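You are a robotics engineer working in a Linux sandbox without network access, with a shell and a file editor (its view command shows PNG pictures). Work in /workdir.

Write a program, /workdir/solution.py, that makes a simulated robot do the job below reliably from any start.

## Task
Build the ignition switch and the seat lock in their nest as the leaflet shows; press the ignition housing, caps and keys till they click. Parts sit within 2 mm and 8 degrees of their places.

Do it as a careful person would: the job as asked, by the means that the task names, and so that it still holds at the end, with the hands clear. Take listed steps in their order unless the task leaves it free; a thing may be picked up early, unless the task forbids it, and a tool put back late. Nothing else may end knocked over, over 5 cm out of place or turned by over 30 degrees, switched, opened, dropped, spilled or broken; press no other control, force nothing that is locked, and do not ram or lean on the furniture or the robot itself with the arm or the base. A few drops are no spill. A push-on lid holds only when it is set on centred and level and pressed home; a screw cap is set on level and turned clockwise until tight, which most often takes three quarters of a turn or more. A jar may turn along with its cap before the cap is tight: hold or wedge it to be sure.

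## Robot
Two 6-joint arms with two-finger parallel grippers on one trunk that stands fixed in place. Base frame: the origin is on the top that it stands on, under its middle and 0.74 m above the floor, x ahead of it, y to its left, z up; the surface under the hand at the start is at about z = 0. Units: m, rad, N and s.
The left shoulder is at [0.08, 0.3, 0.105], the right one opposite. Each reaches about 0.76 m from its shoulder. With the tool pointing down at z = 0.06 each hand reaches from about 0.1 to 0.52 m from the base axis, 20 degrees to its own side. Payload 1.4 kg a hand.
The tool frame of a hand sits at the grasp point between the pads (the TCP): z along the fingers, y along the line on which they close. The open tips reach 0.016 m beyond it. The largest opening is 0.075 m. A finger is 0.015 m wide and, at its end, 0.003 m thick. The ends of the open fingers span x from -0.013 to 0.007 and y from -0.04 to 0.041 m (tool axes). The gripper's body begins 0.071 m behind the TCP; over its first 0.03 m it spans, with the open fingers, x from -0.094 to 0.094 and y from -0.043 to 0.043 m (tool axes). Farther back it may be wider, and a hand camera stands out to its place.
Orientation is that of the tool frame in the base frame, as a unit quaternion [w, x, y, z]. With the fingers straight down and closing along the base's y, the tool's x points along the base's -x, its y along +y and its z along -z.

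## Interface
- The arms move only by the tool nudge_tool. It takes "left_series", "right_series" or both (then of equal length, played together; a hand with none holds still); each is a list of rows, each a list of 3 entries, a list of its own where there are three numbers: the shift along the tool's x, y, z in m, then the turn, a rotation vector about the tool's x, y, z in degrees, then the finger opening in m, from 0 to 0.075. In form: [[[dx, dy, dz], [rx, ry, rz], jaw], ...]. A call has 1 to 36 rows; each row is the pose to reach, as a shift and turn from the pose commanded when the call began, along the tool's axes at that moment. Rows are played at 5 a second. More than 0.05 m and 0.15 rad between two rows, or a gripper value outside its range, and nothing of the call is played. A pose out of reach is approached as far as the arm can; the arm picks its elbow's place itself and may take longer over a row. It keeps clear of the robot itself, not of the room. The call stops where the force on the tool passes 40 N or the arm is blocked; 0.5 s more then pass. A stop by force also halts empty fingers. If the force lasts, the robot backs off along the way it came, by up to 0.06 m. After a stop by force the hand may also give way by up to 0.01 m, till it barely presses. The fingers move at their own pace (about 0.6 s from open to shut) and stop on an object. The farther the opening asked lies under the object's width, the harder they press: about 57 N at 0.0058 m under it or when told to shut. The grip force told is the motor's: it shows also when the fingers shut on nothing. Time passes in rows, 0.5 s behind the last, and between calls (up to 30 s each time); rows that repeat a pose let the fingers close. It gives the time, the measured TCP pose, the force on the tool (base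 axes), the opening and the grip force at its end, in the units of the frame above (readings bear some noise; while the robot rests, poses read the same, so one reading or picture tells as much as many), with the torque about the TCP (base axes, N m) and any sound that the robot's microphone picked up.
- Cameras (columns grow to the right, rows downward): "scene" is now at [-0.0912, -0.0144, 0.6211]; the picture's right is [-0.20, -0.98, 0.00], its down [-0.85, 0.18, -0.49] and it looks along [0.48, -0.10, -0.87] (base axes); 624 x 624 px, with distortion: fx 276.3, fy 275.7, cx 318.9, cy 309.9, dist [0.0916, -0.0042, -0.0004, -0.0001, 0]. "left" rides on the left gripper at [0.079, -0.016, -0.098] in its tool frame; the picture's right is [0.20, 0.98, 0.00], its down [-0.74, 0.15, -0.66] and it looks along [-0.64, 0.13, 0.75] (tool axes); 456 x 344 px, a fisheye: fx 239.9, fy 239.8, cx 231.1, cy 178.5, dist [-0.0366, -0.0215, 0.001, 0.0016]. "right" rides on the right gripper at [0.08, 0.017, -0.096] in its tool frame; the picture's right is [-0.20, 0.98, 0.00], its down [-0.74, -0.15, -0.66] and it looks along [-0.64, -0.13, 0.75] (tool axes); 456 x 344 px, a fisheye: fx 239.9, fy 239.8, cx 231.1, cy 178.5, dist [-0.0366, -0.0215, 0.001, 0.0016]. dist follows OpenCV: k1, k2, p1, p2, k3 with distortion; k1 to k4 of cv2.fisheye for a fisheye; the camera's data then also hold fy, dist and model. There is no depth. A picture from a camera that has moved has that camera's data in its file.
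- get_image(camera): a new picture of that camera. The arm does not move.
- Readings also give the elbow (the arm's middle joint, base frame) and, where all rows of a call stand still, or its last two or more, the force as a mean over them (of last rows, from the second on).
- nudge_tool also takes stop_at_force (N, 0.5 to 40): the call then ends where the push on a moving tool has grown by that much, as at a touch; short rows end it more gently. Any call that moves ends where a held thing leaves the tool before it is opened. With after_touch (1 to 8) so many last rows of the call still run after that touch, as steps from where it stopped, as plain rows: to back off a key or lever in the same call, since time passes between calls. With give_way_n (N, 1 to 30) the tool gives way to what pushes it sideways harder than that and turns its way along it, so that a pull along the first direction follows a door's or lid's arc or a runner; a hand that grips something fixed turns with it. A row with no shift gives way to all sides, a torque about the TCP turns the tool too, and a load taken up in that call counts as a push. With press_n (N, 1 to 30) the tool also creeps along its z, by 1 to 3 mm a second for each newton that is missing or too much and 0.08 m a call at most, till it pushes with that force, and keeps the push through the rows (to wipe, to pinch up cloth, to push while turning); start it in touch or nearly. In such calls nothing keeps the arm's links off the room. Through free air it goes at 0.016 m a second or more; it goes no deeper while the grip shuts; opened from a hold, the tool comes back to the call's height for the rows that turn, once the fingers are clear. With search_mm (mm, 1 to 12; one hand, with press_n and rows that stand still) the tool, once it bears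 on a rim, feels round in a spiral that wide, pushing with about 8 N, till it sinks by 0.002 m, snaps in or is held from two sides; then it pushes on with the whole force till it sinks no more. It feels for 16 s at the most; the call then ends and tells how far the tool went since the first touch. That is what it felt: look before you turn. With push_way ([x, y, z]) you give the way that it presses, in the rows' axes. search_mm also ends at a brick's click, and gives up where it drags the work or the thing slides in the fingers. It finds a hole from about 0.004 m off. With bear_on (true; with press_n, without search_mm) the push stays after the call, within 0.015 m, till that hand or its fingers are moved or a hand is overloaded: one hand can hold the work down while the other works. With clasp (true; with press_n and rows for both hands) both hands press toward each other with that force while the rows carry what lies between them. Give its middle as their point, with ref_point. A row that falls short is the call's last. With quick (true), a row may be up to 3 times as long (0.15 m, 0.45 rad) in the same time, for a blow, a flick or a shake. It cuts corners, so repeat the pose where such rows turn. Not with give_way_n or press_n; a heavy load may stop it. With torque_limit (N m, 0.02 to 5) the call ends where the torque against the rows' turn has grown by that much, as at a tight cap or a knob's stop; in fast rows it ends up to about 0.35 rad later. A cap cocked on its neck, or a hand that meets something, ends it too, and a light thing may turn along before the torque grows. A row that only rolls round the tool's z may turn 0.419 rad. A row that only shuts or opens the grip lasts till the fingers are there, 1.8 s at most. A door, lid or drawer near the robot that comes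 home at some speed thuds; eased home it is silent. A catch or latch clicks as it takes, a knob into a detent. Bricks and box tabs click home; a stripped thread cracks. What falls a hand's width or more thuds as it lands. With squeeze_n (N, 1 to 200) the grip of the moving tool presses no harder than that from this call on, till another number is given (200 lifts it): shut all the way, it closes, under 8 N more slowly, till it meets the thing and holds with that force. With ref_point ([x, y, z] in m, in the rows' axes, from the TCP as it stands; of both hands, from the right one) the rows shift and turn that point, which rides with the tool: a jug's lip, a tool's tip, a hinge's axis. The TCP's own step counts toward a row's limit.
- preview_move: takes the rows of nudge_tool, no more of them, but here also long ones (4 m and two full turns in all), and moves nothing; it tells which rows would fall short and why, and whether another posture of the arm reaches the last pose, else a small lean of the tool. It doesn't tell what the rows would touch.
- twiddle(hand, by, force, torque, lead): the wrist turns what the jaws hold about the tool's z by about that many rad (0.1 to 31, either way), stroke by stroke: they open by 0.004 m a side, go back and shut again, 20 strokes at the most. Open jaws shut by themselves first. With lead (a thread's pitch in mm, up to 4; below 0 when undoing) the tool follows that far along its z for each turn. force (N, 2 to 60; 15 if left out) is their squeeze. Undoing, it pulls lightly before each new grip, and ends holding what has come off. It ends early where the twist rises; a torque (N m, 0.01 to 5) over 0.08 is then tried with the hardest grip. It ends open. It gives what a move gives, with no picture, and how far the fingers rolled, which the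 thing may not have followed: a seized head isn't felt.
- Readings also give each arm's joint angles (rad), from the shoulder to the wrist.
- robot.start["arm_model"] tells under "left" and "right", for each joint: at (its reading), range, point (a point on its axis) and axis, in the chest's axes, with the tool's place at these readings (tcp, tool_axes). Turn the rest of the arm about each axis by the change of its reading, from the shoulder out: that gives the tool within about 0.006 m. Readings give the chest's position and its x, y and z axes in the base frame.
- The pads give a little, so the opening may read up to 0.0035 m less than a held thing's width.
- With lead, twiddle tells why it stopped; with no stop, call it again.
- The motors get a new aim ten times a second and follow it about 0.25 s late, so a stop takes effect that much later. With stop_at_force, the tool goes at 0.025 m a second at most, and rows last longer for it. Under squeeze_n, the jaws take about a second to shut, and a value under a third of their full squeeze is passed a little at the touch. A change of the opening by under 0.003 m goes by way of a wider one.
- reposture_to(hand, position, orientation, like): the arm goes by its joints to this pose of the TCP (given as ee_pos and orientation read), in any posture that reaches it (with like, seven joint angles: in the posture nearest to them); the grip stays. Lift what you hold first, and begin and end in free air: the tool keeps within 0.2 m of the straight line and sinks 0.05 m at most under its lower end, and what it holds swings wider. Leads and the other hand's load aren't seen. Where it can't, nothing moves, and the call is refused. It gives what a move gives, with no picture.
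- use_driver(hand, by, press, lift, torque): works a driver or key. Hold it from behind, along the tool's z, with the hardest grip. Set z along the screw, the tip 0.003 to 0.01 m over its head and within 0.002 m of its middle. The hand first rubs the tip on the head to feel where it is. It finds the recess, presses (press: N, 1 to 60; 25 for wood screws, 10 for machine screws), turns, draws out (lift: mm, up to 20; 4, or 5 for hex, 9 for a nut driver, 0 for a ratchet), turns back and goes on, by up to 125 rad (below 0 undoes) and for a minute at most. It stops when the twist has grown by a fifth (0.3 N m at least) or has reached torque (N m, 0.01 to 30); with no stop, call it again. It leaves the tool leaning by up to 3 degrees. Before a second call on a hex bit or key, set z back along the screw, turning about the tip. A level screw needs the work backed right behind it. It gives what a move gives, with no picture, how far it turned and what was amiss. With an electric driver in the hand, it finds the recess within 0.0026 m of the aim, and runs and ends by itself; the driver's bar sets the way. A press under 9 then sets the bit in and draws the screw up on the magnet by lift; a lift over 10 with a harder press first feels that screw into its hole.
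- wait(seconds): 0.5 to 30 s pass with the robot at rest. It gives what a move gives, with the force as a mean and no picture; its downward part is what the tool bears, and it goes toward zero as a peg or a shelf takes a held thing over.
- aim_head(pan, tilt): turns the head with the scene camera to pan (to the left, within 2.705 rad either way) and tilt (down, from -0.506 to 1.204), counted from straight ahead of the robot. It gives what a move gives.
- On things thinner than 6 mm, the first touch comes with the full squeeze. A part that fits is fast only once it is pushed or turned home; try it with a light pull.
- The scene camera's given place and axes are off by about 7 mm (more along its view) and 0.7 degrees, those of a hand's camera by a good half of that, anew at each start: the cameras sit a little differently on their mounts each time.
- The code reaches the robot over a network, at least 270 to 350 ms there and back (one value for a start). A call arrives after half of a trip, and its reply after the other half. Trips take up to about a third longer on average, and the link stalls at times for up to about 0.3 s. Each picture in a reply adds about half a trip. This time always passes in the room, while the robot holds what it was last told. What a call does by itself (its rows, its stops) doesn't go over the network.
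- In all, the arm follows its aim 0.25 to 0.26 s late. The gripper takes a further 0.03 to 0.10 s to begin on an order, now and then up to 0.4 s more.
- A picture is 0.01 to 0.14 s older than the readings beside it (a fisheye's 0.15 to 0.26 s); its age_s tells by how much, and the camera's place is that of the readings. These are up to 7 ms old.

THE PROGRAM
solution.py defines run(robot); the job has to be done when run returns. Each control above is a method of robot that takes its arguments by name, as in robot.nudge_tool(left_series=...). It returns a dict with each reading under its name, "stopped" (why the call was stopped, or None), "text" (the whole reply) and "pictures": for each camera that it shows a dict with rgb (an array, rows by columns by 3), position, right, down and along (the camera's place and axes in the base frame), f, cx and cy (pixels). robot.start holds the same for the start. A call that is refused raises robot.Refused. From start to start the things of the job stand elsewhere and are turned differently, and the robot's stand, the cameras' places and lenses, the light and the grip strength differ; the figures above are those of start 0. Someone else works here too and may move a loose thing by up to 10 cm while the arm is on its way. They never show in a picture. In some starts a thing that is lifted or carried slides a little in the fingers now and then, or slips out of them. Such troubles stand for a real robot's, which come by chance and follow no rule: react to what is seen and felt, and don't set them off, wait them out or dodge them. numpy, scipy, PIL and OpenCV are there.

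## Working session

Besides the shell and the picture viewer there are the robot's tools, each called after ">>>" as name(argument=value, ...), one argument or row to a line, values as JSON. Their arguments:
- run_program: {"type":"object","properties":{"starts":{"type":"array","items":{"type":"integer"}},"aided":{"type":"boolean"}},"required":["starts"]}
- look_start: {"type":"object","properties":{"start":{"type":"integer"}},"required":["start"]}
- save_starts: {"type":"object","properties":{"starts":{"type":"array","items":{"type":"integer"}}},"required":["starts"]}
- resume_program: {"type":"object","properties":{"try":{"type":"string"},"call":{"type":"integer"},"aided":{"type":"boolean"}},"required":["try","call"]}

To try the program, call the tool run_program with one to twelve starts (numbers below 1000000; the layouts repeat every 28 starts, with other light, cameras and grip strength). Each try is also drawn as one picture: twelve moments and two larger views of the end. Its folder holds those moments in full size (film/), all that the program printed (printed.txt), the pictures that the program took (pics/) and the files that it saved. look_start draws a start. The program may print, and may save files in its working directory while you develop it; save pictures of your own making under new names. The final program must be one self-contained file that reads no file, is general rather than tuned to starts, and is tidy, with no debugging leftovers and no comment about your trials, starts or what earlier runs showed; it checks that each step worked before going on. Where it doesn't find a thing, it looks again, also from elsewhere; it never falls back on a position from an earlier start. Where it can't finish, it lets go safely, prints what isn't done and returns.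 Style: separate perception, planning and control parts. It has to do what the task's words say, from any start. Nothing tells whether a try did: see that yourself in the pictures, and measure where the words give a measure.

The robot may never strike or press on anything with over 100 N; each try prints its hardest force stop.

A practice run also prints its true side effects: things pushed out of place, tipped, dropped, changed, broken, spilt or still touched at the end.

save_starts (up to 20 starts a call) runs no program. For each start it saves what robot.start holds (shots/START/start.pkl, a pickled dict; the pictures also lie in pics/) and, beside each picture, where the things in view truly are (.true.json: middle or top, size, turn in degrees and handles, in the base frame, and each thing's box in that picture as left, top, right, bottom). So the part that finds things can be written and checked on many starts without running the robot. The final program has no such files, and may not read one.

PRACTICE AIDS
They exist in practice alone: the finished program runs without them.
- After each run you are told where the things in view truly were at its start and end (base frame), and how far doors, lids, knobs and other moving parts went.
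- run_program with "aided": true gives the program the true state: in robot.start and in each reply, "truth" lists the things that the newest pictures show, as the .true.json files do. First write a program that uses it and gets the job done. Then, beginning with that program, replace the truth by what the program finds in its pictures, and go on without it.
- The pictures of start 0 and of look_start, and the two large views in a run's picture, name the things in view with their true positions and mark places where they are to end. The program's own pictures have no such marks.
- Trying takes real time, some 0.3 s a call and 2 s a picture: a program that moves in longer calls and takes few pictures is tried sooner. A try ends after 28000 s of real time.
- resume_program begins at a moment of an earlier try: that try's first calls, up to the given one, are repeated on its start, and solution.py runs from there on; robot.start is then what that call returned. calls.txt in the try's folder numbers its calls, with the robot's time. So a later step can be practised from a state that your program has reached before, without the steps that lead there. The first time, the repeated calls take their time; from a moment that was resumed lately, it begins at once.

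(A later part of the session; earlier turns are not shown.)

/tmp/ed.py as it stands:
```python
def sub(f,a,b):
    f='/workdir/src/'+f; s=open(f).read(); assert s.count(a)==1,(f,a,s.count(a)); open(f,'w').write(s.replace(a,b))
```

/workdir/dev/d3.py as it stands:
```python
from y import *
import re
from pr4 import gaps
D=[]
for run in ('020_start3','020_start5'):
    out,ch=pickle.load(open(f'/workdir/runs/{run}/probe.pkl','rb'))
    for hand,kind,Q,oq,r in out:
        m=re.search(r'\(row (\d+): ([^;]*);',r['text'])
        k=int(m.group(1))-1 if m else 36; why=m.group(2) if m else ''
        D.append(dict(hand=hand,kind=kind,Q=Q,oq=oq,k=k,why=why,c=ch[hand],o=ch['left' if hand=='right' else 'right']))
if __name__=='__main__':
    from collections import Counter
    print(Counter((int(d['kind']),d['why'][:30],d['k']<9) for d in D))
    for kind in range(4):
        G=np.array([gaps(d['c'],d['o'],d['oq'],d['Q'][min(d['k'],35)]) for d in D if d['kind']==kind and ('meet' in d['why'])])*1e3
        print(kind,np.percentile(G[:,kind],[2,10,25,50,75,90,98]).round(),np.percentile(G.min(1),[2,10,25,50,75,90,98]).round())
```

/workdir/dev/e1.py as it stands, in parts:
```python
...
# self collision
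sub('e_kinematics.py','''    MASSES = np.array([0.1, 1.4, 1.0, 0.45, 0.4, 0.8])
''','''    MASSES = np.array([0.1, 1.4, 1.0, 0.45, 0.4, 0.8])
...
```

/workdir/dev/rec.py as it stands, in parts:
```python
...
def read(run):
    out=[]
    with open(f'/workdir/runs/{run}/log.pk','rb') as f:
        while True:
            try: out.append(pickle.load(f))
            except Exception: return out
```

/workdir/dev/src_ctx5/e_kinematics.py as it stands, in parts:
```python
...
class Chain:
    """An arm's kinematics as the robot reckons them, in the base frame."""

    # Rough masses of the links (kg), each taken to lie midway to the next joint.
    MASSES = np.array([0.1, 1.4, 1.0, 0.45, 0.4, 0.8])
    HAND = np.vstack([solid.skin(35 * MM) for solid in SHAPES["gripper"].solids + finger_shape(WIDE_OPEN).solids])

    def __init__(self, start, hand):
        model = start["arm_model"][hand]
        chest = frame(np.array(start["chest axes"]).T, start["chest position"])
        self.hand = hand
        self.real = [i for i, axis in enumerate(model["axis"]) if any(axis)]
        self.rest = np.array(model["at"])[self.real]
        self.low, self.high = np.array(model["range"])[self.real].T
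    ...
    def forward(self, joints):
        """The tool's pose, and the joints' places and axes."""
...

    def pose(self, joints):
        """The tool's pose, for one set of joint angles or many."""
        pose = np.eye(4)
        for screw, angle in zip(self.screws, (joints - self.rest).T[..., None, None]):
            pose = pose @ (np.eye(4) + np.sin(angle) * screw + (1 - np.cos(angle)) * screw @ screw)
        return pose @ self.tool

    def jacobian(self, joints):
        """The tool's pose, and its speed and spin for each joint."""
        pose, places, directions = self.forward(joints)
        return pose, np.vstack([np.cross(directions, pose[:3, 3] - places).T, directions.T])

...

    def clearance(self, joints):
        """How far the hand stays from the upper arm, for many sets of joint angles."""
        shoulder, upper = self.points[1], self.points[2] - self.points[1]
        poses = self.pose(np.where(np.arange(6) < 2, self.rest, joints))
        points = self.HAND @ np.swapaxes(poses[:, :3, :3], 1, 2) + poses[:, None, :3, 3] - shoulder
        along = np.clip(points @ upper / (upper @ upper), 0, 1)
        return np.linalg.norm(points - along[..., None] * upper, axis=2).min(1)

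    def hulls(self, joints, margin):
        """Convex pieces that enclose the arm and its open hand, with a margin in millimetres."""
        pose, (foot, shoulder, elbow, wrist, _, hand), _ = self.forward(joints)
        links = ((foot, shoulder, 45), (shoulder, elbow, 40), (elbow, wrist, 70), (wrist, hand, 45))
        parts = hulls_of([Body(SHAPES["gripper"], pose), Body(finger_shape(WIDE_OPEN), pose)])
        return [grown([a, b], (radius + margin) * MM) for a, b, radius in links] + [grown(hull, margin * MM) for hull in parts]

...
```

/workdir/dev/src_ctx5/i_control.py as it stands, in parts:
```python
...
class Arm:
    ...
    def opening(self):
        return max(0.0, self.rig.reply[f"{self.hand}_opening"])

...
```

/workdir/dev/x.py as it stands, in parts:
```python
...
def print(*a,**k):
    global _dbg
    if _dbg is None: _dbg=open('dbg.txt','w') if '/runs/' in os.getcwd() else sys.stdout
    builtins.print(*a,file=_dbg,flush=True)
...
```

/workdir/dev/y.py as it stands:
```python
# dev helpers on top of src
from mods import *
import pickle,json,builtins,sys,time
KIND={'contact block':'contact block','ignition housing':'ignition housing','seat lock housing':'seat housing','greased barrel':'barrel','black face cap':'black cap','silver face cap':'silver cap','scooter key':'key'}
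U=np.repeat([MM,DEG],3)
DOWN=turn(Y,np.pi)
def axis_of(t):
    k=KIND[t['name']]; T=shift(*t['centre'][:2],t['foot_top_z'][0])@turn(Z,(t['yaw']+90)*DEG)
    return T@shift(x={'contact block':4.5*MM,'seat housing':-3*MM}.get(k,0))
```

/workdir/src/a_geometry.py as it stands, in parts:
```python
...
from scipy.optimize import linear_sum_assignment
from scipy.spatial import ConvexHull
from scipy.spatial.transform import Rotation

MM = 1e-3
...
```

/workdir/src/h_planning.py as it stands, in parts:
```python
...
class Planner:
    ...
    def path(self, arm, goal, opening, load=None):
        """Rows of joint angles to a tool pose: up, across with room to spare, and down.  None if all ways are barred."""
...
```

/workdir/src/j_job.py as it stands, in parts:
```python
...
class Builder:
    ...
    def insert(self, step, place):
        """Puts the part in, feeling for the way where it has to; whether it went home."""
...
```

```bash
cd /workdir/dev; cat > d4.py <<'E'
from d3 import *
from scipy.optimize import least_squares
import rec,glob,os
def ss(a,b,c,d):
    "segment-segment distance, batched"
    u,v,w=b-a,d-c,a-c; A,B,C,D_,E=(u*u).sum(-1)+1e-12,(u*v).sum(-1),(v*v).sum(-1)+1e-12,(u*w).sum(-1),(v*w).sum(-1)
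    s=np.clip((B*E-C*D_)/(A*C-B*B+1e-14),0,1); t=np.clip((B*s+E)/C,0,1); s=np.clip((B*t-D_)/A,0,1); t=np.clip((B*s+E)/C,0,1)
    return np.linalg.norm(w+s[...,None]*u-t[...,None]*v,axis=-1)
def feat(c,o,q,oq,jaw):
    T,pl,ax=c.forward(q); oT,op,_=o.forward(oq); s=1 if c.hand=='left' else -1
    return T,pl,op,s,jaw
def stack(F): return [np.array(x) for x in zip(*F)]
B=[d for d in D if 'meet' in d['why'] and d['k']>8]
Fb=stack([feat(d['c'],d['o'],(d['Q'][d['k']]+d['Q'][d['k']-1])/2,d['oq'],.03) for d in B])
Fo=stack([feat(d['c'],d['o'],d['Q'][35],d['oq'],.03) for d in D if not d['why']])
R=[]
for run in sorted(glob.glob('/workdir/runs/01[3-9]*')):
    if not os.path.exists(run+'/log.pk'): continue
    L=rec.read(os.path.basename(run)); ch={h:Chain(L[0][2],h) for h in HANDS}
    for n,(nm,kw,r) in enumerate(L):
        for k,v in r.items():
            if 'out of reach' in k and 'meet' in v:
                h=k.split()[0]; c=ch[h]; o=ch['left' if h=='right' else 'right']; R.append(feat(c,o,c.read(r),o.read(r),r[h+'_opening']))
Fr=stack(R)
# hand capsules in the tool frame (mm): a, b, r
H0=np.array([[-10,0,-50,0,0,0,15],[-45,-45,-85,-45,45,-85,20],[-45,0,-110,-45,0,-220,40],[80,-16,-100,80,-16,-100,25],[0,0,-105,70,-10,-110,12]],float)
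O0=np.array([40,40,35,25,40,40, 30,0,0,100,-150,550],float)
def model(p,F,full=False):
    T,pl,op,s,jaw=F; H=p[:H0.size].reshape(-1,7)*1e-3; O=p[H0.size:]*1e-3; n=len(T); caps=[]
    def W(v,dy=0): return np.einsum('nij,nj->ni',T[:,:3,:3],np.c_[np.full(n,v[0]),v[1]*s+dy,np.full(n,v[2])])+T[:,:3,3]
    for i,h in enumerate(H):
        if i==0: caps+=[(W(h[:3]*(1,e,1),e*jaw/2),W(h[3:6]*(1,e,1),e*jaw/2),h[6]) for e in (1,-1)]
        else: caps.append((W(h[:3]),W(h[3:6]),h[6]))
    caps+=[(pl[:,2],pl[:,3],O[6]),(pl[:,1],pl[:,2],O[1]-.005)]
    z=np.zeros((n,3)); top=z+(O[7],0,O[9])
    obs=[(pl[:,0]*(1,1,0),pl[:,0],O[0]),(pl[:,1],pl[:,2],O[1]),(z+(O[8],0,0),top,O[2]),(top,z+(O[10],0,O[11]),O[3]),(op[:,0]*(1,1,0),op[:,0],O[4]),(op[:,1],op[:,2],O[5])]
    M=np.array([[ss(a,b,c,d)-r-q if not(i>=len(caps)-2 and j<2) else np.ones(n) for j,(c,d,q) in enumerate(obs)] for i,(a,b,r) in enumerate(caps)])*1e3
    return M if full else M.reshape(-1,n).min(0)
p0=np.r_[H0.ravel(),O0]
f=lambda p:np.r_[model(p,Fb),np.minimum(model(p,Fo),0),(p-p0)/12]
print(np.percentile(model(p0,Fb),[2,10,25,50,75,90,98]).round())
r=least_squares(f,p0,loss='soft_l1',f_scale=3,max_nfev=60); p=r.x
print(p[:H0.size].reshape(-1,7).round(),p[H0.size:].round()); e=model(p,Fb); print(np.percentile(e,[2,10,25,50,75,90,98]).round(),(model(p,Fo)<-3).sum())
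M=model(p,Fb,True); k=M.reshape(-1,len(e)).argmin(0)
for u in np.unique(k): print(divmod(int(u),6),(k==u).sum(),np.percentile(e[k==u],[10,50,90]).round())
M=model(p,Fr,True); k=M.reshape(-1,M.shape[-1]).argmin(0); print([(divmod(int(u),6),round(x)) for u,x in zip(k,model(p,Fr))])
E
OMP_NUM_THREADS=1 python d4.py
```

```text
[-21. -14.  -4.  12.  25.  35.  51.]
[[ -18.  -14.  -63.  -14.    1.  -21.   43.]
 [ -59.  -29.  -81.  -54.   39.  -85.   45.]
 [ -78.   40. -172.  -46.  -47. -213.   17.]
 [  94.  -15. -125.   75.  -42. -125.   12.]
 [  -6.   49.  -98.   78.   31. -122.  -11.]] [  40.   42.   27.   14.   40.   44.   27.    0.   30.   89. -173.  610.]
[-16.  -8.  -4.   0.   5.  13.  36.] 23
(0, 1) 84 [-7. -0. 10.]
(0, 2) 46 [-6.  0.  6.]
(0, 3) 19 [-9.  1.  9.]
(0, 5) 46 [-17.   4.  33.]
(1, 1) 69 [-6. -0. 12.]
(1, 2) 37 [-10.  -1.   8.]
(1, 3) 12 [-3. -1.  2.]
(1, 5) 23 [-9. 14. 37.]
(2, 1) 63 [-8.  1. 10.]
(2, 2) 23 [-7.  2.  7.]
(2, 3) 73 [-6.  0. 10.]
(2, 5) 160 [-12.  -1.  16.]
(3, 3) 15 [-7. -1.  5.]
(3, 5) 7 [-1.  7. 14.]
(4, 1) 166 [-5.  0.  8.]
(4, 2) 5 [-9. -8. 18.]
(4, 3) 44 [-7. -0.  6.]
(4, 5) 14 [-10.  -4.   7.]
(5, 1) 20 [-4.  0. 12.]
(5, 2) 2 [ 2. 13. 24.]
(5, 3) 2 [ 4.  7. 10.]
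(6, 3) 24 [-4.  0.  6.]
[((6, 3), 9), ((0, 1), 11), ((1, 1), -14), ((1, 1), 9), ((0, 1), -10), ((0, 1), -1), ((2, 1), 10), ((6, 3), 2), ((0, 1), -14), ((6, 3), -1), ((6, 3), -1), ((6, 3), 0), ((1, 1), -4), ((1, 1), -12), ((2, 1), 12), ((1, 1), -6), ((1, 1), -7), ((6, 3), 2), ((2, 5), 3), ((2, 3), 14), ((1, 1), -8), ((2, 1), 14), ((2, 5), 8), ((2, 5), 10), ((2, 5), 9), ((2, 5), 9), ((2, 5), 9), ((2, 5), 9), ((2, 5), 9), ((2, 5), 9), ((2, 5), 9), ((6, 3), 3), ((1, 1), 9), ((1, 1), 25), ((2, 3), 10), ((2, 5), 19), ((2, 5), 19), ((0, 1), 22), ((1, 1), 22), ((0, 4), 36)]
```

```bash
cd /workdir/dev; sed -i '/^# hand capsules/,$d' d4.py; cat > d5.py <<'E'
from d4 import *
def ps(P,a,b):
    u=b-a; t=np.clip(((P-a)*u).sum(-1)/((u*u).sum(-1)+1e-12),0,1); return np.linalg.norm(P-a-t[...,None]*u,axis=-1)
# spheres: x,y,z,r ; the first two ride on each finger, the third is doubled in y
H0=np.array([[0,0,5,15],[-20,10,-40,30],[-55,40,-85,35],[-45,0,-110,45],[80,-16,-115,25],[40,0,-105,20],[-45,0,-160,40]],float)
O0=np.array([40,42,27,14,30,30,30,35,0,30,89,-173,610,10,45],float)
def model(p,F,full=False):
    T,pl,op,s,jaw=F; H=p[:H0.size].reshape(-1,4)*1e-3; O=p[H0.size:]*1e-3; n=len(T); S=[]
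    def W(v,e=1,dy=0): return np.einsum('nij,nj->ni',T[:,:3,:3],np.c_[np.full(n,v[0]),e*(v[1]*s+dy*s),np.full(n,v[2])])+T[:,:3,3]
    for i,h in enumerate(H):
        if i<3: S+=[(W(h,e,jaw/2*(i<2)),h[3]) for e in (1,-1)]
        else: S.append((W(h),h[3]))
    S+=[(pl[:,5],O[4]),(pl[:,4],O[5]),(pl[:,3],O[6])]+[(pl[:,2]*t+pl[:,3]*(1-t),O[7]) for t in (.2,.4,.6)]
    z=np.zeros((n,3)); top=z+(O[8],0,O[10])
    obs=[(pl[:,0]*(1,1,0),pl[:,1],O[0]),(pl[:,1],pl[:,2],O[1]),(z+(O[9],0,0),top,O[2]),(top,z+(O[11],0,O[12]),O[3]),(op[:,0]*(1,1,0),op[:,1],O[0]+O[13]),(op[:,1],op[:,2],O[1]+O[13]),(op[:,2],op[:,3],O[14])]
    M=np.array([[ps(a,c,d)-r-q if not(i>=len(S)-3 and j<2) else np.ones(n) for j,(c,d,q) in enumerate(obs)] for i,(a,r) in enumerate(S)])*1e3
    return M if full else M.reshape(-1,n).min(0)
p0=np.r_[H0.ravel(),O0]
f=lambda p:np.r_[model(p,Fb),np.minimum(model(p,Fo),0),np.maximum(model(p,Fr)-10,0)*3,(p-p0)/8]
r=least_squares(f,p0,loss='soft_l1',f_scale=3,max_nfev=80); p=r.x
print(p[:H0.size].reshape(-1,4).round(),p[H0.size:].round()); e=model(p,Fb); print(np.percentile(e,[2,10,25,50,75,90,98]).round(),(model(p,Fo)<-3).sum())
M=model(p,Fb,True); k=M.reshape(-1,len(e)).argmin(0)
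print([(divmod(int(u),7),int((k==u).sum()),np.percentile(e[k==u],[10,90]).round().tolist()) for u in np.unique(k) if (k==u).sum()>8])
M=model(p,Fr,True); k=M.reshape(-1,M.shape[-1]).argmin(0); print([(*divmod(int(u),7),round(x)) for u,x in zip(k,model(p,Fr))])
E
OMP_NUM_THREADS=1 python d5.py
```

```text
[[   5.   24.   12.   12.]
 [  -8.   29.  -56.   28.]
 [ -77.   45.  -64.   29.]
 [ -46.    1. -110.   43.]
 [  87.  -19. -108.   22.]
 [  62.   -6. -125.   24.]
 [ -41.  -24. -207.   34.]] [  41.   29.   26.   14.   30.   60.   30.   34.   -1.   29.   81. -182.  624.    2.   59.]
[-9. -6. -3. -0.  3.  9. 32.] 12
[((0, 0), 28, [-7.0, 18.0]), ((0, 2), 22, [-8.0, 6.0]), ((1, 0), 14, [-5.0, 2.0]), ((1, 2), 31, [-7.0, 3.0]), ((1, 4), 12, [-6.0, 20.0]), ((2, 0), 61, [-4.0, 6.0]), ((3, 0), 90, [-5.0, 7.0]), ((3, 2), 14, [-3.0, 5.0]), ((3, 3), 24, [-4.0, 5.0]), ((3, 4), 24, [-6.0, 15.0]), ((4, 0), 15, [-4.0, 2.0]), ((4, 3), 9, [-5.0, 2.0]), ((4, 5), 24, [-8.0, 2.0]), ((5, 0), 26, [-5.0, 1.0]), ((5, 2), 24, [-4.0, 12.0]), ((5, 3), 56, [-3.0, 5.0]), ((5, 4), 15, [-4.0, 17.0]), ((5, 5), 61, [-7.0, 5.0]), ((5, 6), 12, [-9.0, 11.0]), ((7, 0), 64, [-4.0, 5.0]), ((7, 1), 97, [-5.0, 11.0]), ((7, 2), 10, [-5.0, 26.0]), ((7, 3), 39, [-4.0, 2.0]), ((9, 3), 13, [-5.0, 4.0]), ((11, 3), 10, [-18.0, 5.0]), ((11, 5), 37, [-7.0, 15.0]), ((11, 6), 23, [-4.0, 2.0]), ((14, 3), 15, [-6.0, 2.0])]
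[(15, 3, 9), (2, 0, 4), (2, 0, -8), (3, 0, 9), (3, 0, -4), (5, 0, 7), (4, 0, 10), (14, 3, 0), (0, 0, -17), (15, 3, -4), (15, 3, -4), (15, 3, 0), (4, 0, 7), (2, 0, 8), (5, 0, 10), (4, 0, 10), (4, 0, 6), (14, 3, 3), (11, 6, -1), (4, 3, 5), (4, 0, 10), (5, 0, 10), (11, 6, 1), (11, 5, 6), (11, 5, 5), (11, 5, 5), (11, 5, 5), (11, 5, 5), (11, 5, 5), (11, 5, 5), (11, 5, 5), (14, 3, 5), (4, 0, 13), (2, 0, 28), (5, 3, 3), (5, 5, 25), (5, 5, 23), (2, 0, 9), (3, 0, 4), (11, 5, 27)]
```

```bash
cd /workdir; cp -r src dev/src_ctx6; cat src/f_survey.py; sed -n 28,100p src/c_models.py; grep -n 'def hulls_of' -A14 src/b_shapes.py; cat dev/ed.py
```

```text
# ======================================================================== perception: the table from above

class Grid:
    """Square cells on the table round a middle; rows run along x."""

    HALF = np.array([0.5, 0.8])

    def __init__(self, cell, middle=(0, 0)):
        self.cell, self.low = cell, np.array(middle) - self.HALF
        self.size = tuple(np.round(2 * self.HALF / cell).astype(int))

    def place(self, cells):
        return self.low + np.asarray(cells) * self.cell

    def fill(self, image, points, value):
        """Paints the convex outline of some points into an image of the grid."""
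        cells = np.clip((points[:, :2] - self.low) / self.cell, -2e4, 2e4)[:, ::-1]
        cv2.fillConvexPoly(image, cv2.convexHull(np.round(cells * 8).astype(np.int32)), value, shift=3)

    def disc(self, radius):
        return cv2.getStructuringElement(cv2.MORPH_ELLIPSE, (2 * round(radius / self.cell) + 1,) * 2)

    def peaks(self, image, apart, least):
        """The places of the image's peaks, the highest first."""
        cells = np.argwhere((image >= cv2.dilate(image, self.disc(apart))) & (image > least))
        return list(self.place(cells[np.argsort(-image[tuple(cells.T)])]))


class Overview(Grid):
    """A view laid out on a level: its brightness, and its hue (0 for the blue mat, more for warmer things)."""

    CELL = 2.5 * MM

    def __init__(self, view, level=0.0, middle=(0, 0)):
        super().__init__(self.CELL, middle)
        self.view, self.level = view, level
        self.points = np.dstack([self.place(np.moveaxis(np.indices(self.size), 0, 2)), np.full(self.size, level)])
        pixels = view.pixels(self.points)
        light = np.log(sample(blur(view.rgb, 0.6), pixels) + 8) - np.log(view.mat + 8).astype(np.float32)
        self.brightness, self.hue = light.mean(2), light[..., 0] - light[..., 2]
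        self.seen = sample(view.valid, pixels) > 0.99
        self.seen &= ~self.behind(view.robot)

    def behind(self, hulls):
        """The cells that the convex pieces cover in the view."""
        eye, covered = self.view.eye, np.zeros(self.size, np.uint8)
        for hull in hulls:
            if hull[:, 2].min() < eye[2]:
                drop = np.maximum(eye[2] - hull[:, 2:], 0.01)
                self.fill(covered, eye + (hull - eye) * (eye[2] - self.level) / drop, 1)
        return covered > 0

    def has_seen(self, spot):
        """Whether the spot and all round it are in sight."""
        return self.seen[np.linalg.norm(self.points[..., :2] - spot, axis=2) < 25 * MM].all()

    def mat_edges(self):
        """The least and the most x and y of the mat."""
        mat = cv2.morphologyEx((self.seen & (self.hue < 0.07)).astype(np.uint8), cv2.MORPH_OPEN, self.disc(10 * MM))
        _, labels, sizes, _ = cv2.connectedComponentsWithStats(mat)
        mat = np.isin(labels, 1 + np.flatnonzero(sizes[1:, cv2.CC_STAT_AREA] * self.cell ** 2 > 0.01))
        spans = [np.flatnonzero(mat.sum(axis) * self.cell > 0.04)[[0, -1]] for axis in (1, 0)]
        return self.place(np.transpose(spans))

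    def crop(self, edges):
        self.seen &= ((self.points[..., :2] > edges[0]) & (self.points[..., :2] < edges[1])).all(2)
        return self

    def cartons(self):
        """Convex pieces that enclose the brown things."""
        count, labels, sizes, _ = cv2.connectedComponentsWithStats((self.seen & (self.hue > 0.55)).astype(np.uint8))
        hulls = []
        for label in range(1, count):
            if sizes[label, cv2.CC_STAT_AREA] * self.cell ** 2 > 0.001:
                outline = self.place(cv2.convexHull(np.argwhere(labels == label))[:, 0])
                hulls.append(np.vstack([np.insert(outline, 2, z, axis=1) for z in (0, 0.1)]))
        return hulls

    def leaflet(self):
        """The best match for the straight edge on which the white leaflet stands."""
        white = (np.clip((self.hue - 0.15) / 0.08, -1, 1) * self.seen).astype(np.float32)
        offsets = np.dstack(np.mgrid[-110:111, -110:111]) * self.cell
        best = Match(-1, None)
        for yaw in np.arange(-30, 31, 1.5) * DEG:
            ahead, aside = np.moveaxis(offsets @ rotation(Z * yaw)[:2, :2], 2, 0)
            inside = (ahead > 0) & (np.abs(aside) < 0.21)
            kernel = (np.abs(ahead) < 0.025) * (np.abs(aside) < 0.25) * np.where(inside, 1, -1).astype(np.float32)
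            _, top, _, where = cv2.minMaxLoc(cv2.filter2D(white, -1, kernel / np.abs(kernel).sum(), borderType=0))
            if top > best.score:
                best = Match(top, shift(*self.place(where[::-1])) @ turn(Z, yaw))
        return best

    def fixture(self, name, known):
        """The best match for a fixture among the cream-coloured things."""
        free = self.seen & ~self.behind(known)
        cream = blur((free & (self.hue > 0.27) & (self.hue < 0.55)).astype(np.float32), 15 * MM / self.cell)
        matches = [best_match(self.view, SHAPES[name], [shift(*spot) @ turn(Z, yaw * DEG) for yaw in range(-30, 31, 10)],
                              reach=20, across=40) for spot in self.peaks(cream, 60 * MM, 0.25)[:8]]
        return max(matches, key=score_of, default=Match(-1, None))

    def open_ground(self, known):
        return cv2.erode((self.seen & ~self.behind(known)).astype(np.float32), self.disc(7.5 * MM))

    def odd_spots(self, free):
        """Where something small stands out from the mat, within the free cells."""
        detail = 0
        for image in (self.brightness, 1.5 * self.hue):
            detail += (image - blur(image * free, 4) / (blur(free, 4) + 1e-3)) ** 2
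        return self.peaks(np.sqrt(blur(detail * free, 2.5)), 25 * MM, 0.09)


def nest_shape():
    return Shape([
        block(SLATE, 0, 6.1, 42.2, 88.2), block(CREAM, 6.1, 12, 30, 70),
        block(LABEL, 6.1, 6.25, 4.9, 23.4, x=-36.1, y=32), block(LABEL, 6.1, 6.25, 4.9, 17.2, x=-36.1, y=-42),
        Cone(POCKET, 6.15, 12.01, 15.5, y=32, cut=True), block(POCKET, 6.15, 12.01, 12.3, 6.6, x=-12.3, y=32, cut=True),
        Cone(POCKET, 6.15, 12.01, 11.5, y=-42, cut=True), block(POCKET, 6.15, 12.01, 8.8, 4.6, x=8.8, y=-42, cut=True),
        Cone(STEEL, 12, 29.7, 2.3, y=10), Cone(STEEL, 12, 29.7, 2.3, y=54)])


def screws(level, x, y):
    return [Cone(STEEL, level, level + 1.8, 4.3, 3, x=a * x, y=b * y) for a, b in product((-1, 1), repeat=2)]


def rack_solids(height):
    return [block(SLATE, 0, 3, 17.2, 53.1), block(CREAM, 3, height, 17.1, 38.2)] + screws(3, 10, 46.2)


def bevelled(paint, edge, z0, z1, radius, bevel):
    """A cylinder whose upper edge is broken."""
    return [Cone(paint, z0, z1 - bevel, radius), Cone(edge, z1 - bevel, z1 - 0.02, radius, radius - bevel),
            Cone(paint, z1 - 1, z1, radius - bevel - 0.02)]


def housing_solids(radius, shoulder, neck):
    return bevelled(ZINC, GLINT, 0, shoulder, radius, 0.8) + bevelled(ZINC, GLINT, shoulder, 29, neck, 0.7) + [
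        Cone(BORE, 2, 29, 7, cut=True), Cone(GLINT, 27.5, 29.01, 7, 7.75, cut=True)]


def ear_solids(z0, z1, reach, radius, hole):
    return [block(ZINC, z0, z1 - 0.01, radius, reach)] + [
        solid for y in (-reach, reach)
        for solid in (Cone(ZINC, z0, z1, radius, y=y), Cone(HOLLOW, z0 - 0.1, z1 + 0.1, hole, y=y, cut=True))]


def cap_solids(paint, edge, radius, height, hole):
    return bevelled(paint, edge, 0, height, radius, 0.9) + [
        Cone(HOLLOW, -0.1, height - 3, radius - 2.6, cut=True), Cone(paint, height - 3.1, height, hole, cut=True),
        Cone(edge, height - 0.5, height + 0.01, hole, hole + 0.5, cut=True)]


def key_solids(y=0, foot=0):
    # z, half the width, half the thickness
    blade = (0, 0.8, 1), (4, 3.5, 1), (28.4, 3.5, 1)
    bow = (28.4, 8.2, 2.5), (32.3, 11.1, 2.8), (48.5, 11.1, 2.8), (50.6, 8.6, 2.5)
    solids = []
    for paint, sections in ((STEEL, blade), (BLACK, bow)):
        levels = [(foot + z, -wide, wide, y - thick, y + thick) for z, wide, thick in sections]
        solids += [Wedge(paint, a, b) for a, b in zip(levels, levels[1:])]
    return solids


# Each part stands on z = 0 round its own z axis, and is turned as it is to sit in the nest.
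SHAPES = {
    "nest": nest_shape(),
    "key holder": Shape(rack_solids(33.5) + [block(POCKET, 6, 34, 4.3, 1.3, y=y, cut=True) for y in (-21, 21)]),
    "full key holder": Shape(rack_solids(33.5) + key_solids(-21, 5.7) + key_solids(21, 5.7)),
    "barrel stand": Shape(rack_solids(18.6) + [Cone(POCKET, 3, 19, 6.9, y=y, cut=True) for y in (-21, 21)]),
    "contact block": Shape([Cone(BLACK, 0, 14, 15), block(BLACK, 0, 14.05, 12, 6, x=-12),
                            Cone(CREAM, 14, 19, 10), block(SLOT, 15.5, 20, 2.2, 4.3, cut=True)]),
    "ignition housing": Shape(housing_solids(14.05, 22, 10.7) + ear_solids(0, 5, 22, 7.3, 3.35)),
    "seat housing": Shape(housing_solids(11, 23, 9.25) + ear_solids(9.4, 11.9, 15.4, 5.35, 2.6)
                          + [block(ZINC, 0, 12.2, 4.5, 4, x=12.5)]),
    "barrel": Shape([block(GREASED, 0, 3, 1.5, 4), Cone(GREASED, 3, 29.4, 6.2), Cone(BLUE, 29.4, 32.4, 7.5),
                     Cone(GREASED, 32.4, 34, 6.7), block(HOLLOW, 28, 35, 4, 1.27, cut=True)]),
    "black cap": Shape(cap_solids(BLACK, BLACK, 14.1, 16, 5.85)),
    "silver cap": Shape(cap_solids(CHROME, GLINT, 12.1, 15, 5.45)),
    "key": Shape(key_solids()),
    "leaflet": Shape([block(LABEL, 0, 13.5 * step, 97 - 3.9 * step, 212, x=90 + 3.9 * step) for step in range(1, 21)]),
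    "gripper": Shape([block(FINGER, -101, -71, 47, 65, x=-47), block(FINGER, -125, -71, 50, 43, x=50),
                      block(FINGER, -250, -101, 45, 45, x=-44)]),
}
154:def hulls_of(bodies):
155-    """The corners of all convex pieces of the bodies, in the world."""
156-    return [apply(body.pose, hull) for body in bodies for hull in body.shape.hulls]
157-
158-
159-def grown(hull, margin):
160-    """The corners of a convex piece with a margin all round."""
161-    ball = margin * unit(np.array([v for v in product((-1, 0, 1), repeat=3) if any(v)], float))
162-    return (np.asarray(hull)[:, None] + ball).reshape(-1, 3)
163-
164-
def sub(f,a,b):
    f='/workdir/src/'+f; s=open(f).read(); assert s.count(a)==1,(f,a,s.count(a)); open(f,'w').write(s.replace(a,b))
```

```bash
cd /workdir/dev; python - <<'E'
from ed import sub
import re
def cut(f,a,b,new):
    f='/workdir/src/'+f; s=open(f).read(); i=s.index(a); j=s.index(b,i); open(f,'w').write(s[:i]+new+s[j:])
open('ed.py','a').write('''def cut(f,a,b,new):
    f='/workdir/src/'+f; s=open(f).read(); assert s.count(a)==1,(f,a,s.count(a)); i=s.index(a); j=s.index(b,i) if b else len(s); open(f,'w').write(s[:i]+new+s[j:])
''')
sub('a_geometry.py','from scipy.spatial import ConvexHull\n','from scipy.sparse.csgraph import dijkstra\nfrom scipy.spatial import ConvexHull\n')
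cut('e_kinematics.py','    HAND = np.vstack','\n    def __init__','''
    # What the robot keeps apart, in millimetres.  Balls on the left hand: middle, radius, and share in the opening.
    BALLS = np.array([(5, 24, 12, 12, 0.5), (5, -24, 12, 12, -0.5), (-8, 29, -56, 28, 0.5), (-8, -29, -56, 28, -0.5),
                      (-77, 45, -64, 29, 0), (-77, -45, -64, 29, 0), (-46, 0, -110, 43, 0), (-41, -24, -207, 34, 0),
                      (87, -19, -108, 22, 0), (62, -6, -125, 24, 0)])
    POLE = [(np.array([29, 0, 0]) * MM, np.array([0, 0, 81]) * MM, 26),
            (np.array([0, 0, 81]) * MM, np.array([-182, 0, 624]) * MM, 14)]
''')
cut('e_kinematics.py','    def pose(self, joints):','    def jacobian','''    def motions(self, joints):
        """How each link has moved from rest, for one set of joint angles or many."""
        motion = np.eye(4)
        for screw, angle in zip(self.screws, (joints - self.rest).T[..., None, None]):
            motion = motion @ (np.eye(4) + np.sin(angle) * screw + (1 - np.cos(angle)) * screw @ screw)
            yield motion

    def pose(self, joints):
        return list(self.motions(joints))[-1] @ self.tool

    def places(self, joints):
        return [motion[..., :3, :] @ np.append(point, 1) for motion, point in zip(self.motions(joints), self.points)]

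''')
cut('e_kinematics.py','    def clearance(self','    def hulls(self','''    def rods(self, joints):
        """The foot, the upper arm and the forearm: both ends, and the radius in millimetres."""
        foot, shoulder, elbow, wrist, _, _ = self.places(joints)
        return [(foot * (1, 1, 0), shoulder, 41), (shoulder, elbow, 29), (elbow, wrist, 59)]

    def clearance(self, joints, opening, rods):
        """How far the arm stays from itself, the head's pole and other rods, for many sets of joint angles."""
        _, _, elbow, wrist, pivot, hand = self.places(joints)
        middles = (self.BALLS[:, :3] * MM + np.outer(self.BALLS[:, 4], Y) * opening) * (1, np.sign(self.points[0, 1]), 1)
        middles = np.insert(middles, 3, 1, axis=1) @ np.swapaxes(self.pose(joints)[:, :3], 1, 2)
        forearm = np.linspace(wrist, elbow, 6)[1:4]
        middles = np.concatenate([np.swapaxes(middles, 0, 1), [hand, pivot, wrist], forearm])
        radii = np.append(self.BALLS[:, 3], (30, 60, 30, 34, 34, 34))[:, None] * MM
        gaps = [segment_gap(middles[:count], a, b) - radii[:count] - radius * MM
                for group, count in ((self.rods(joints)[:2], -len(forearm)), (self.POLE + rods, None))
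                for a, b, radius in group]
        return np.concatenate(gaps).min(0)

''')
E
sed -n 24,123p ../src/a_geometry.py | grep -n 'def \|"""' | head -60
```

```text
6:def skew(v):
10:def rotation(vector):
14:def rotvec(matrix):
18:def rotated(vectors, axis, angles):
24:def angle_about(axis, a, b):
28:def frame(axes=np.eye(3), origin=(0, 0, 0)):
34:def shift(x=0.0, y=0.0, z=0.0):
38:def turn(axis, angle):
42:def twist(step):
43:    """The pose for three shifts and a rotation vector."""
47:def twist_about(pose, step):
48:    """The pose shifted, and turned about its own origin, along the outer frame's axes."""
52:def untwist(pose):
56:def inverse(pose):
60:def adjoint(pose):
61:    """Carries a small twist from a frame's own axes into those that it is given in."""
68:def between(start, end, length, angle):
69:    """Poses along the straight way to the end, no farther apart than the length and the angle."""
75:def apply(pose, points):
79:def unit(vectors):
83:def heading(vector):
87:def wrap(angle, period=2 * np.pi):
91:def flat_distance(a, b):
95:def flat_gap(points, spot):
96:    """How far a spot lies outside the points' outline, as seen from above."""
100:def tilt_of(pose):
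```

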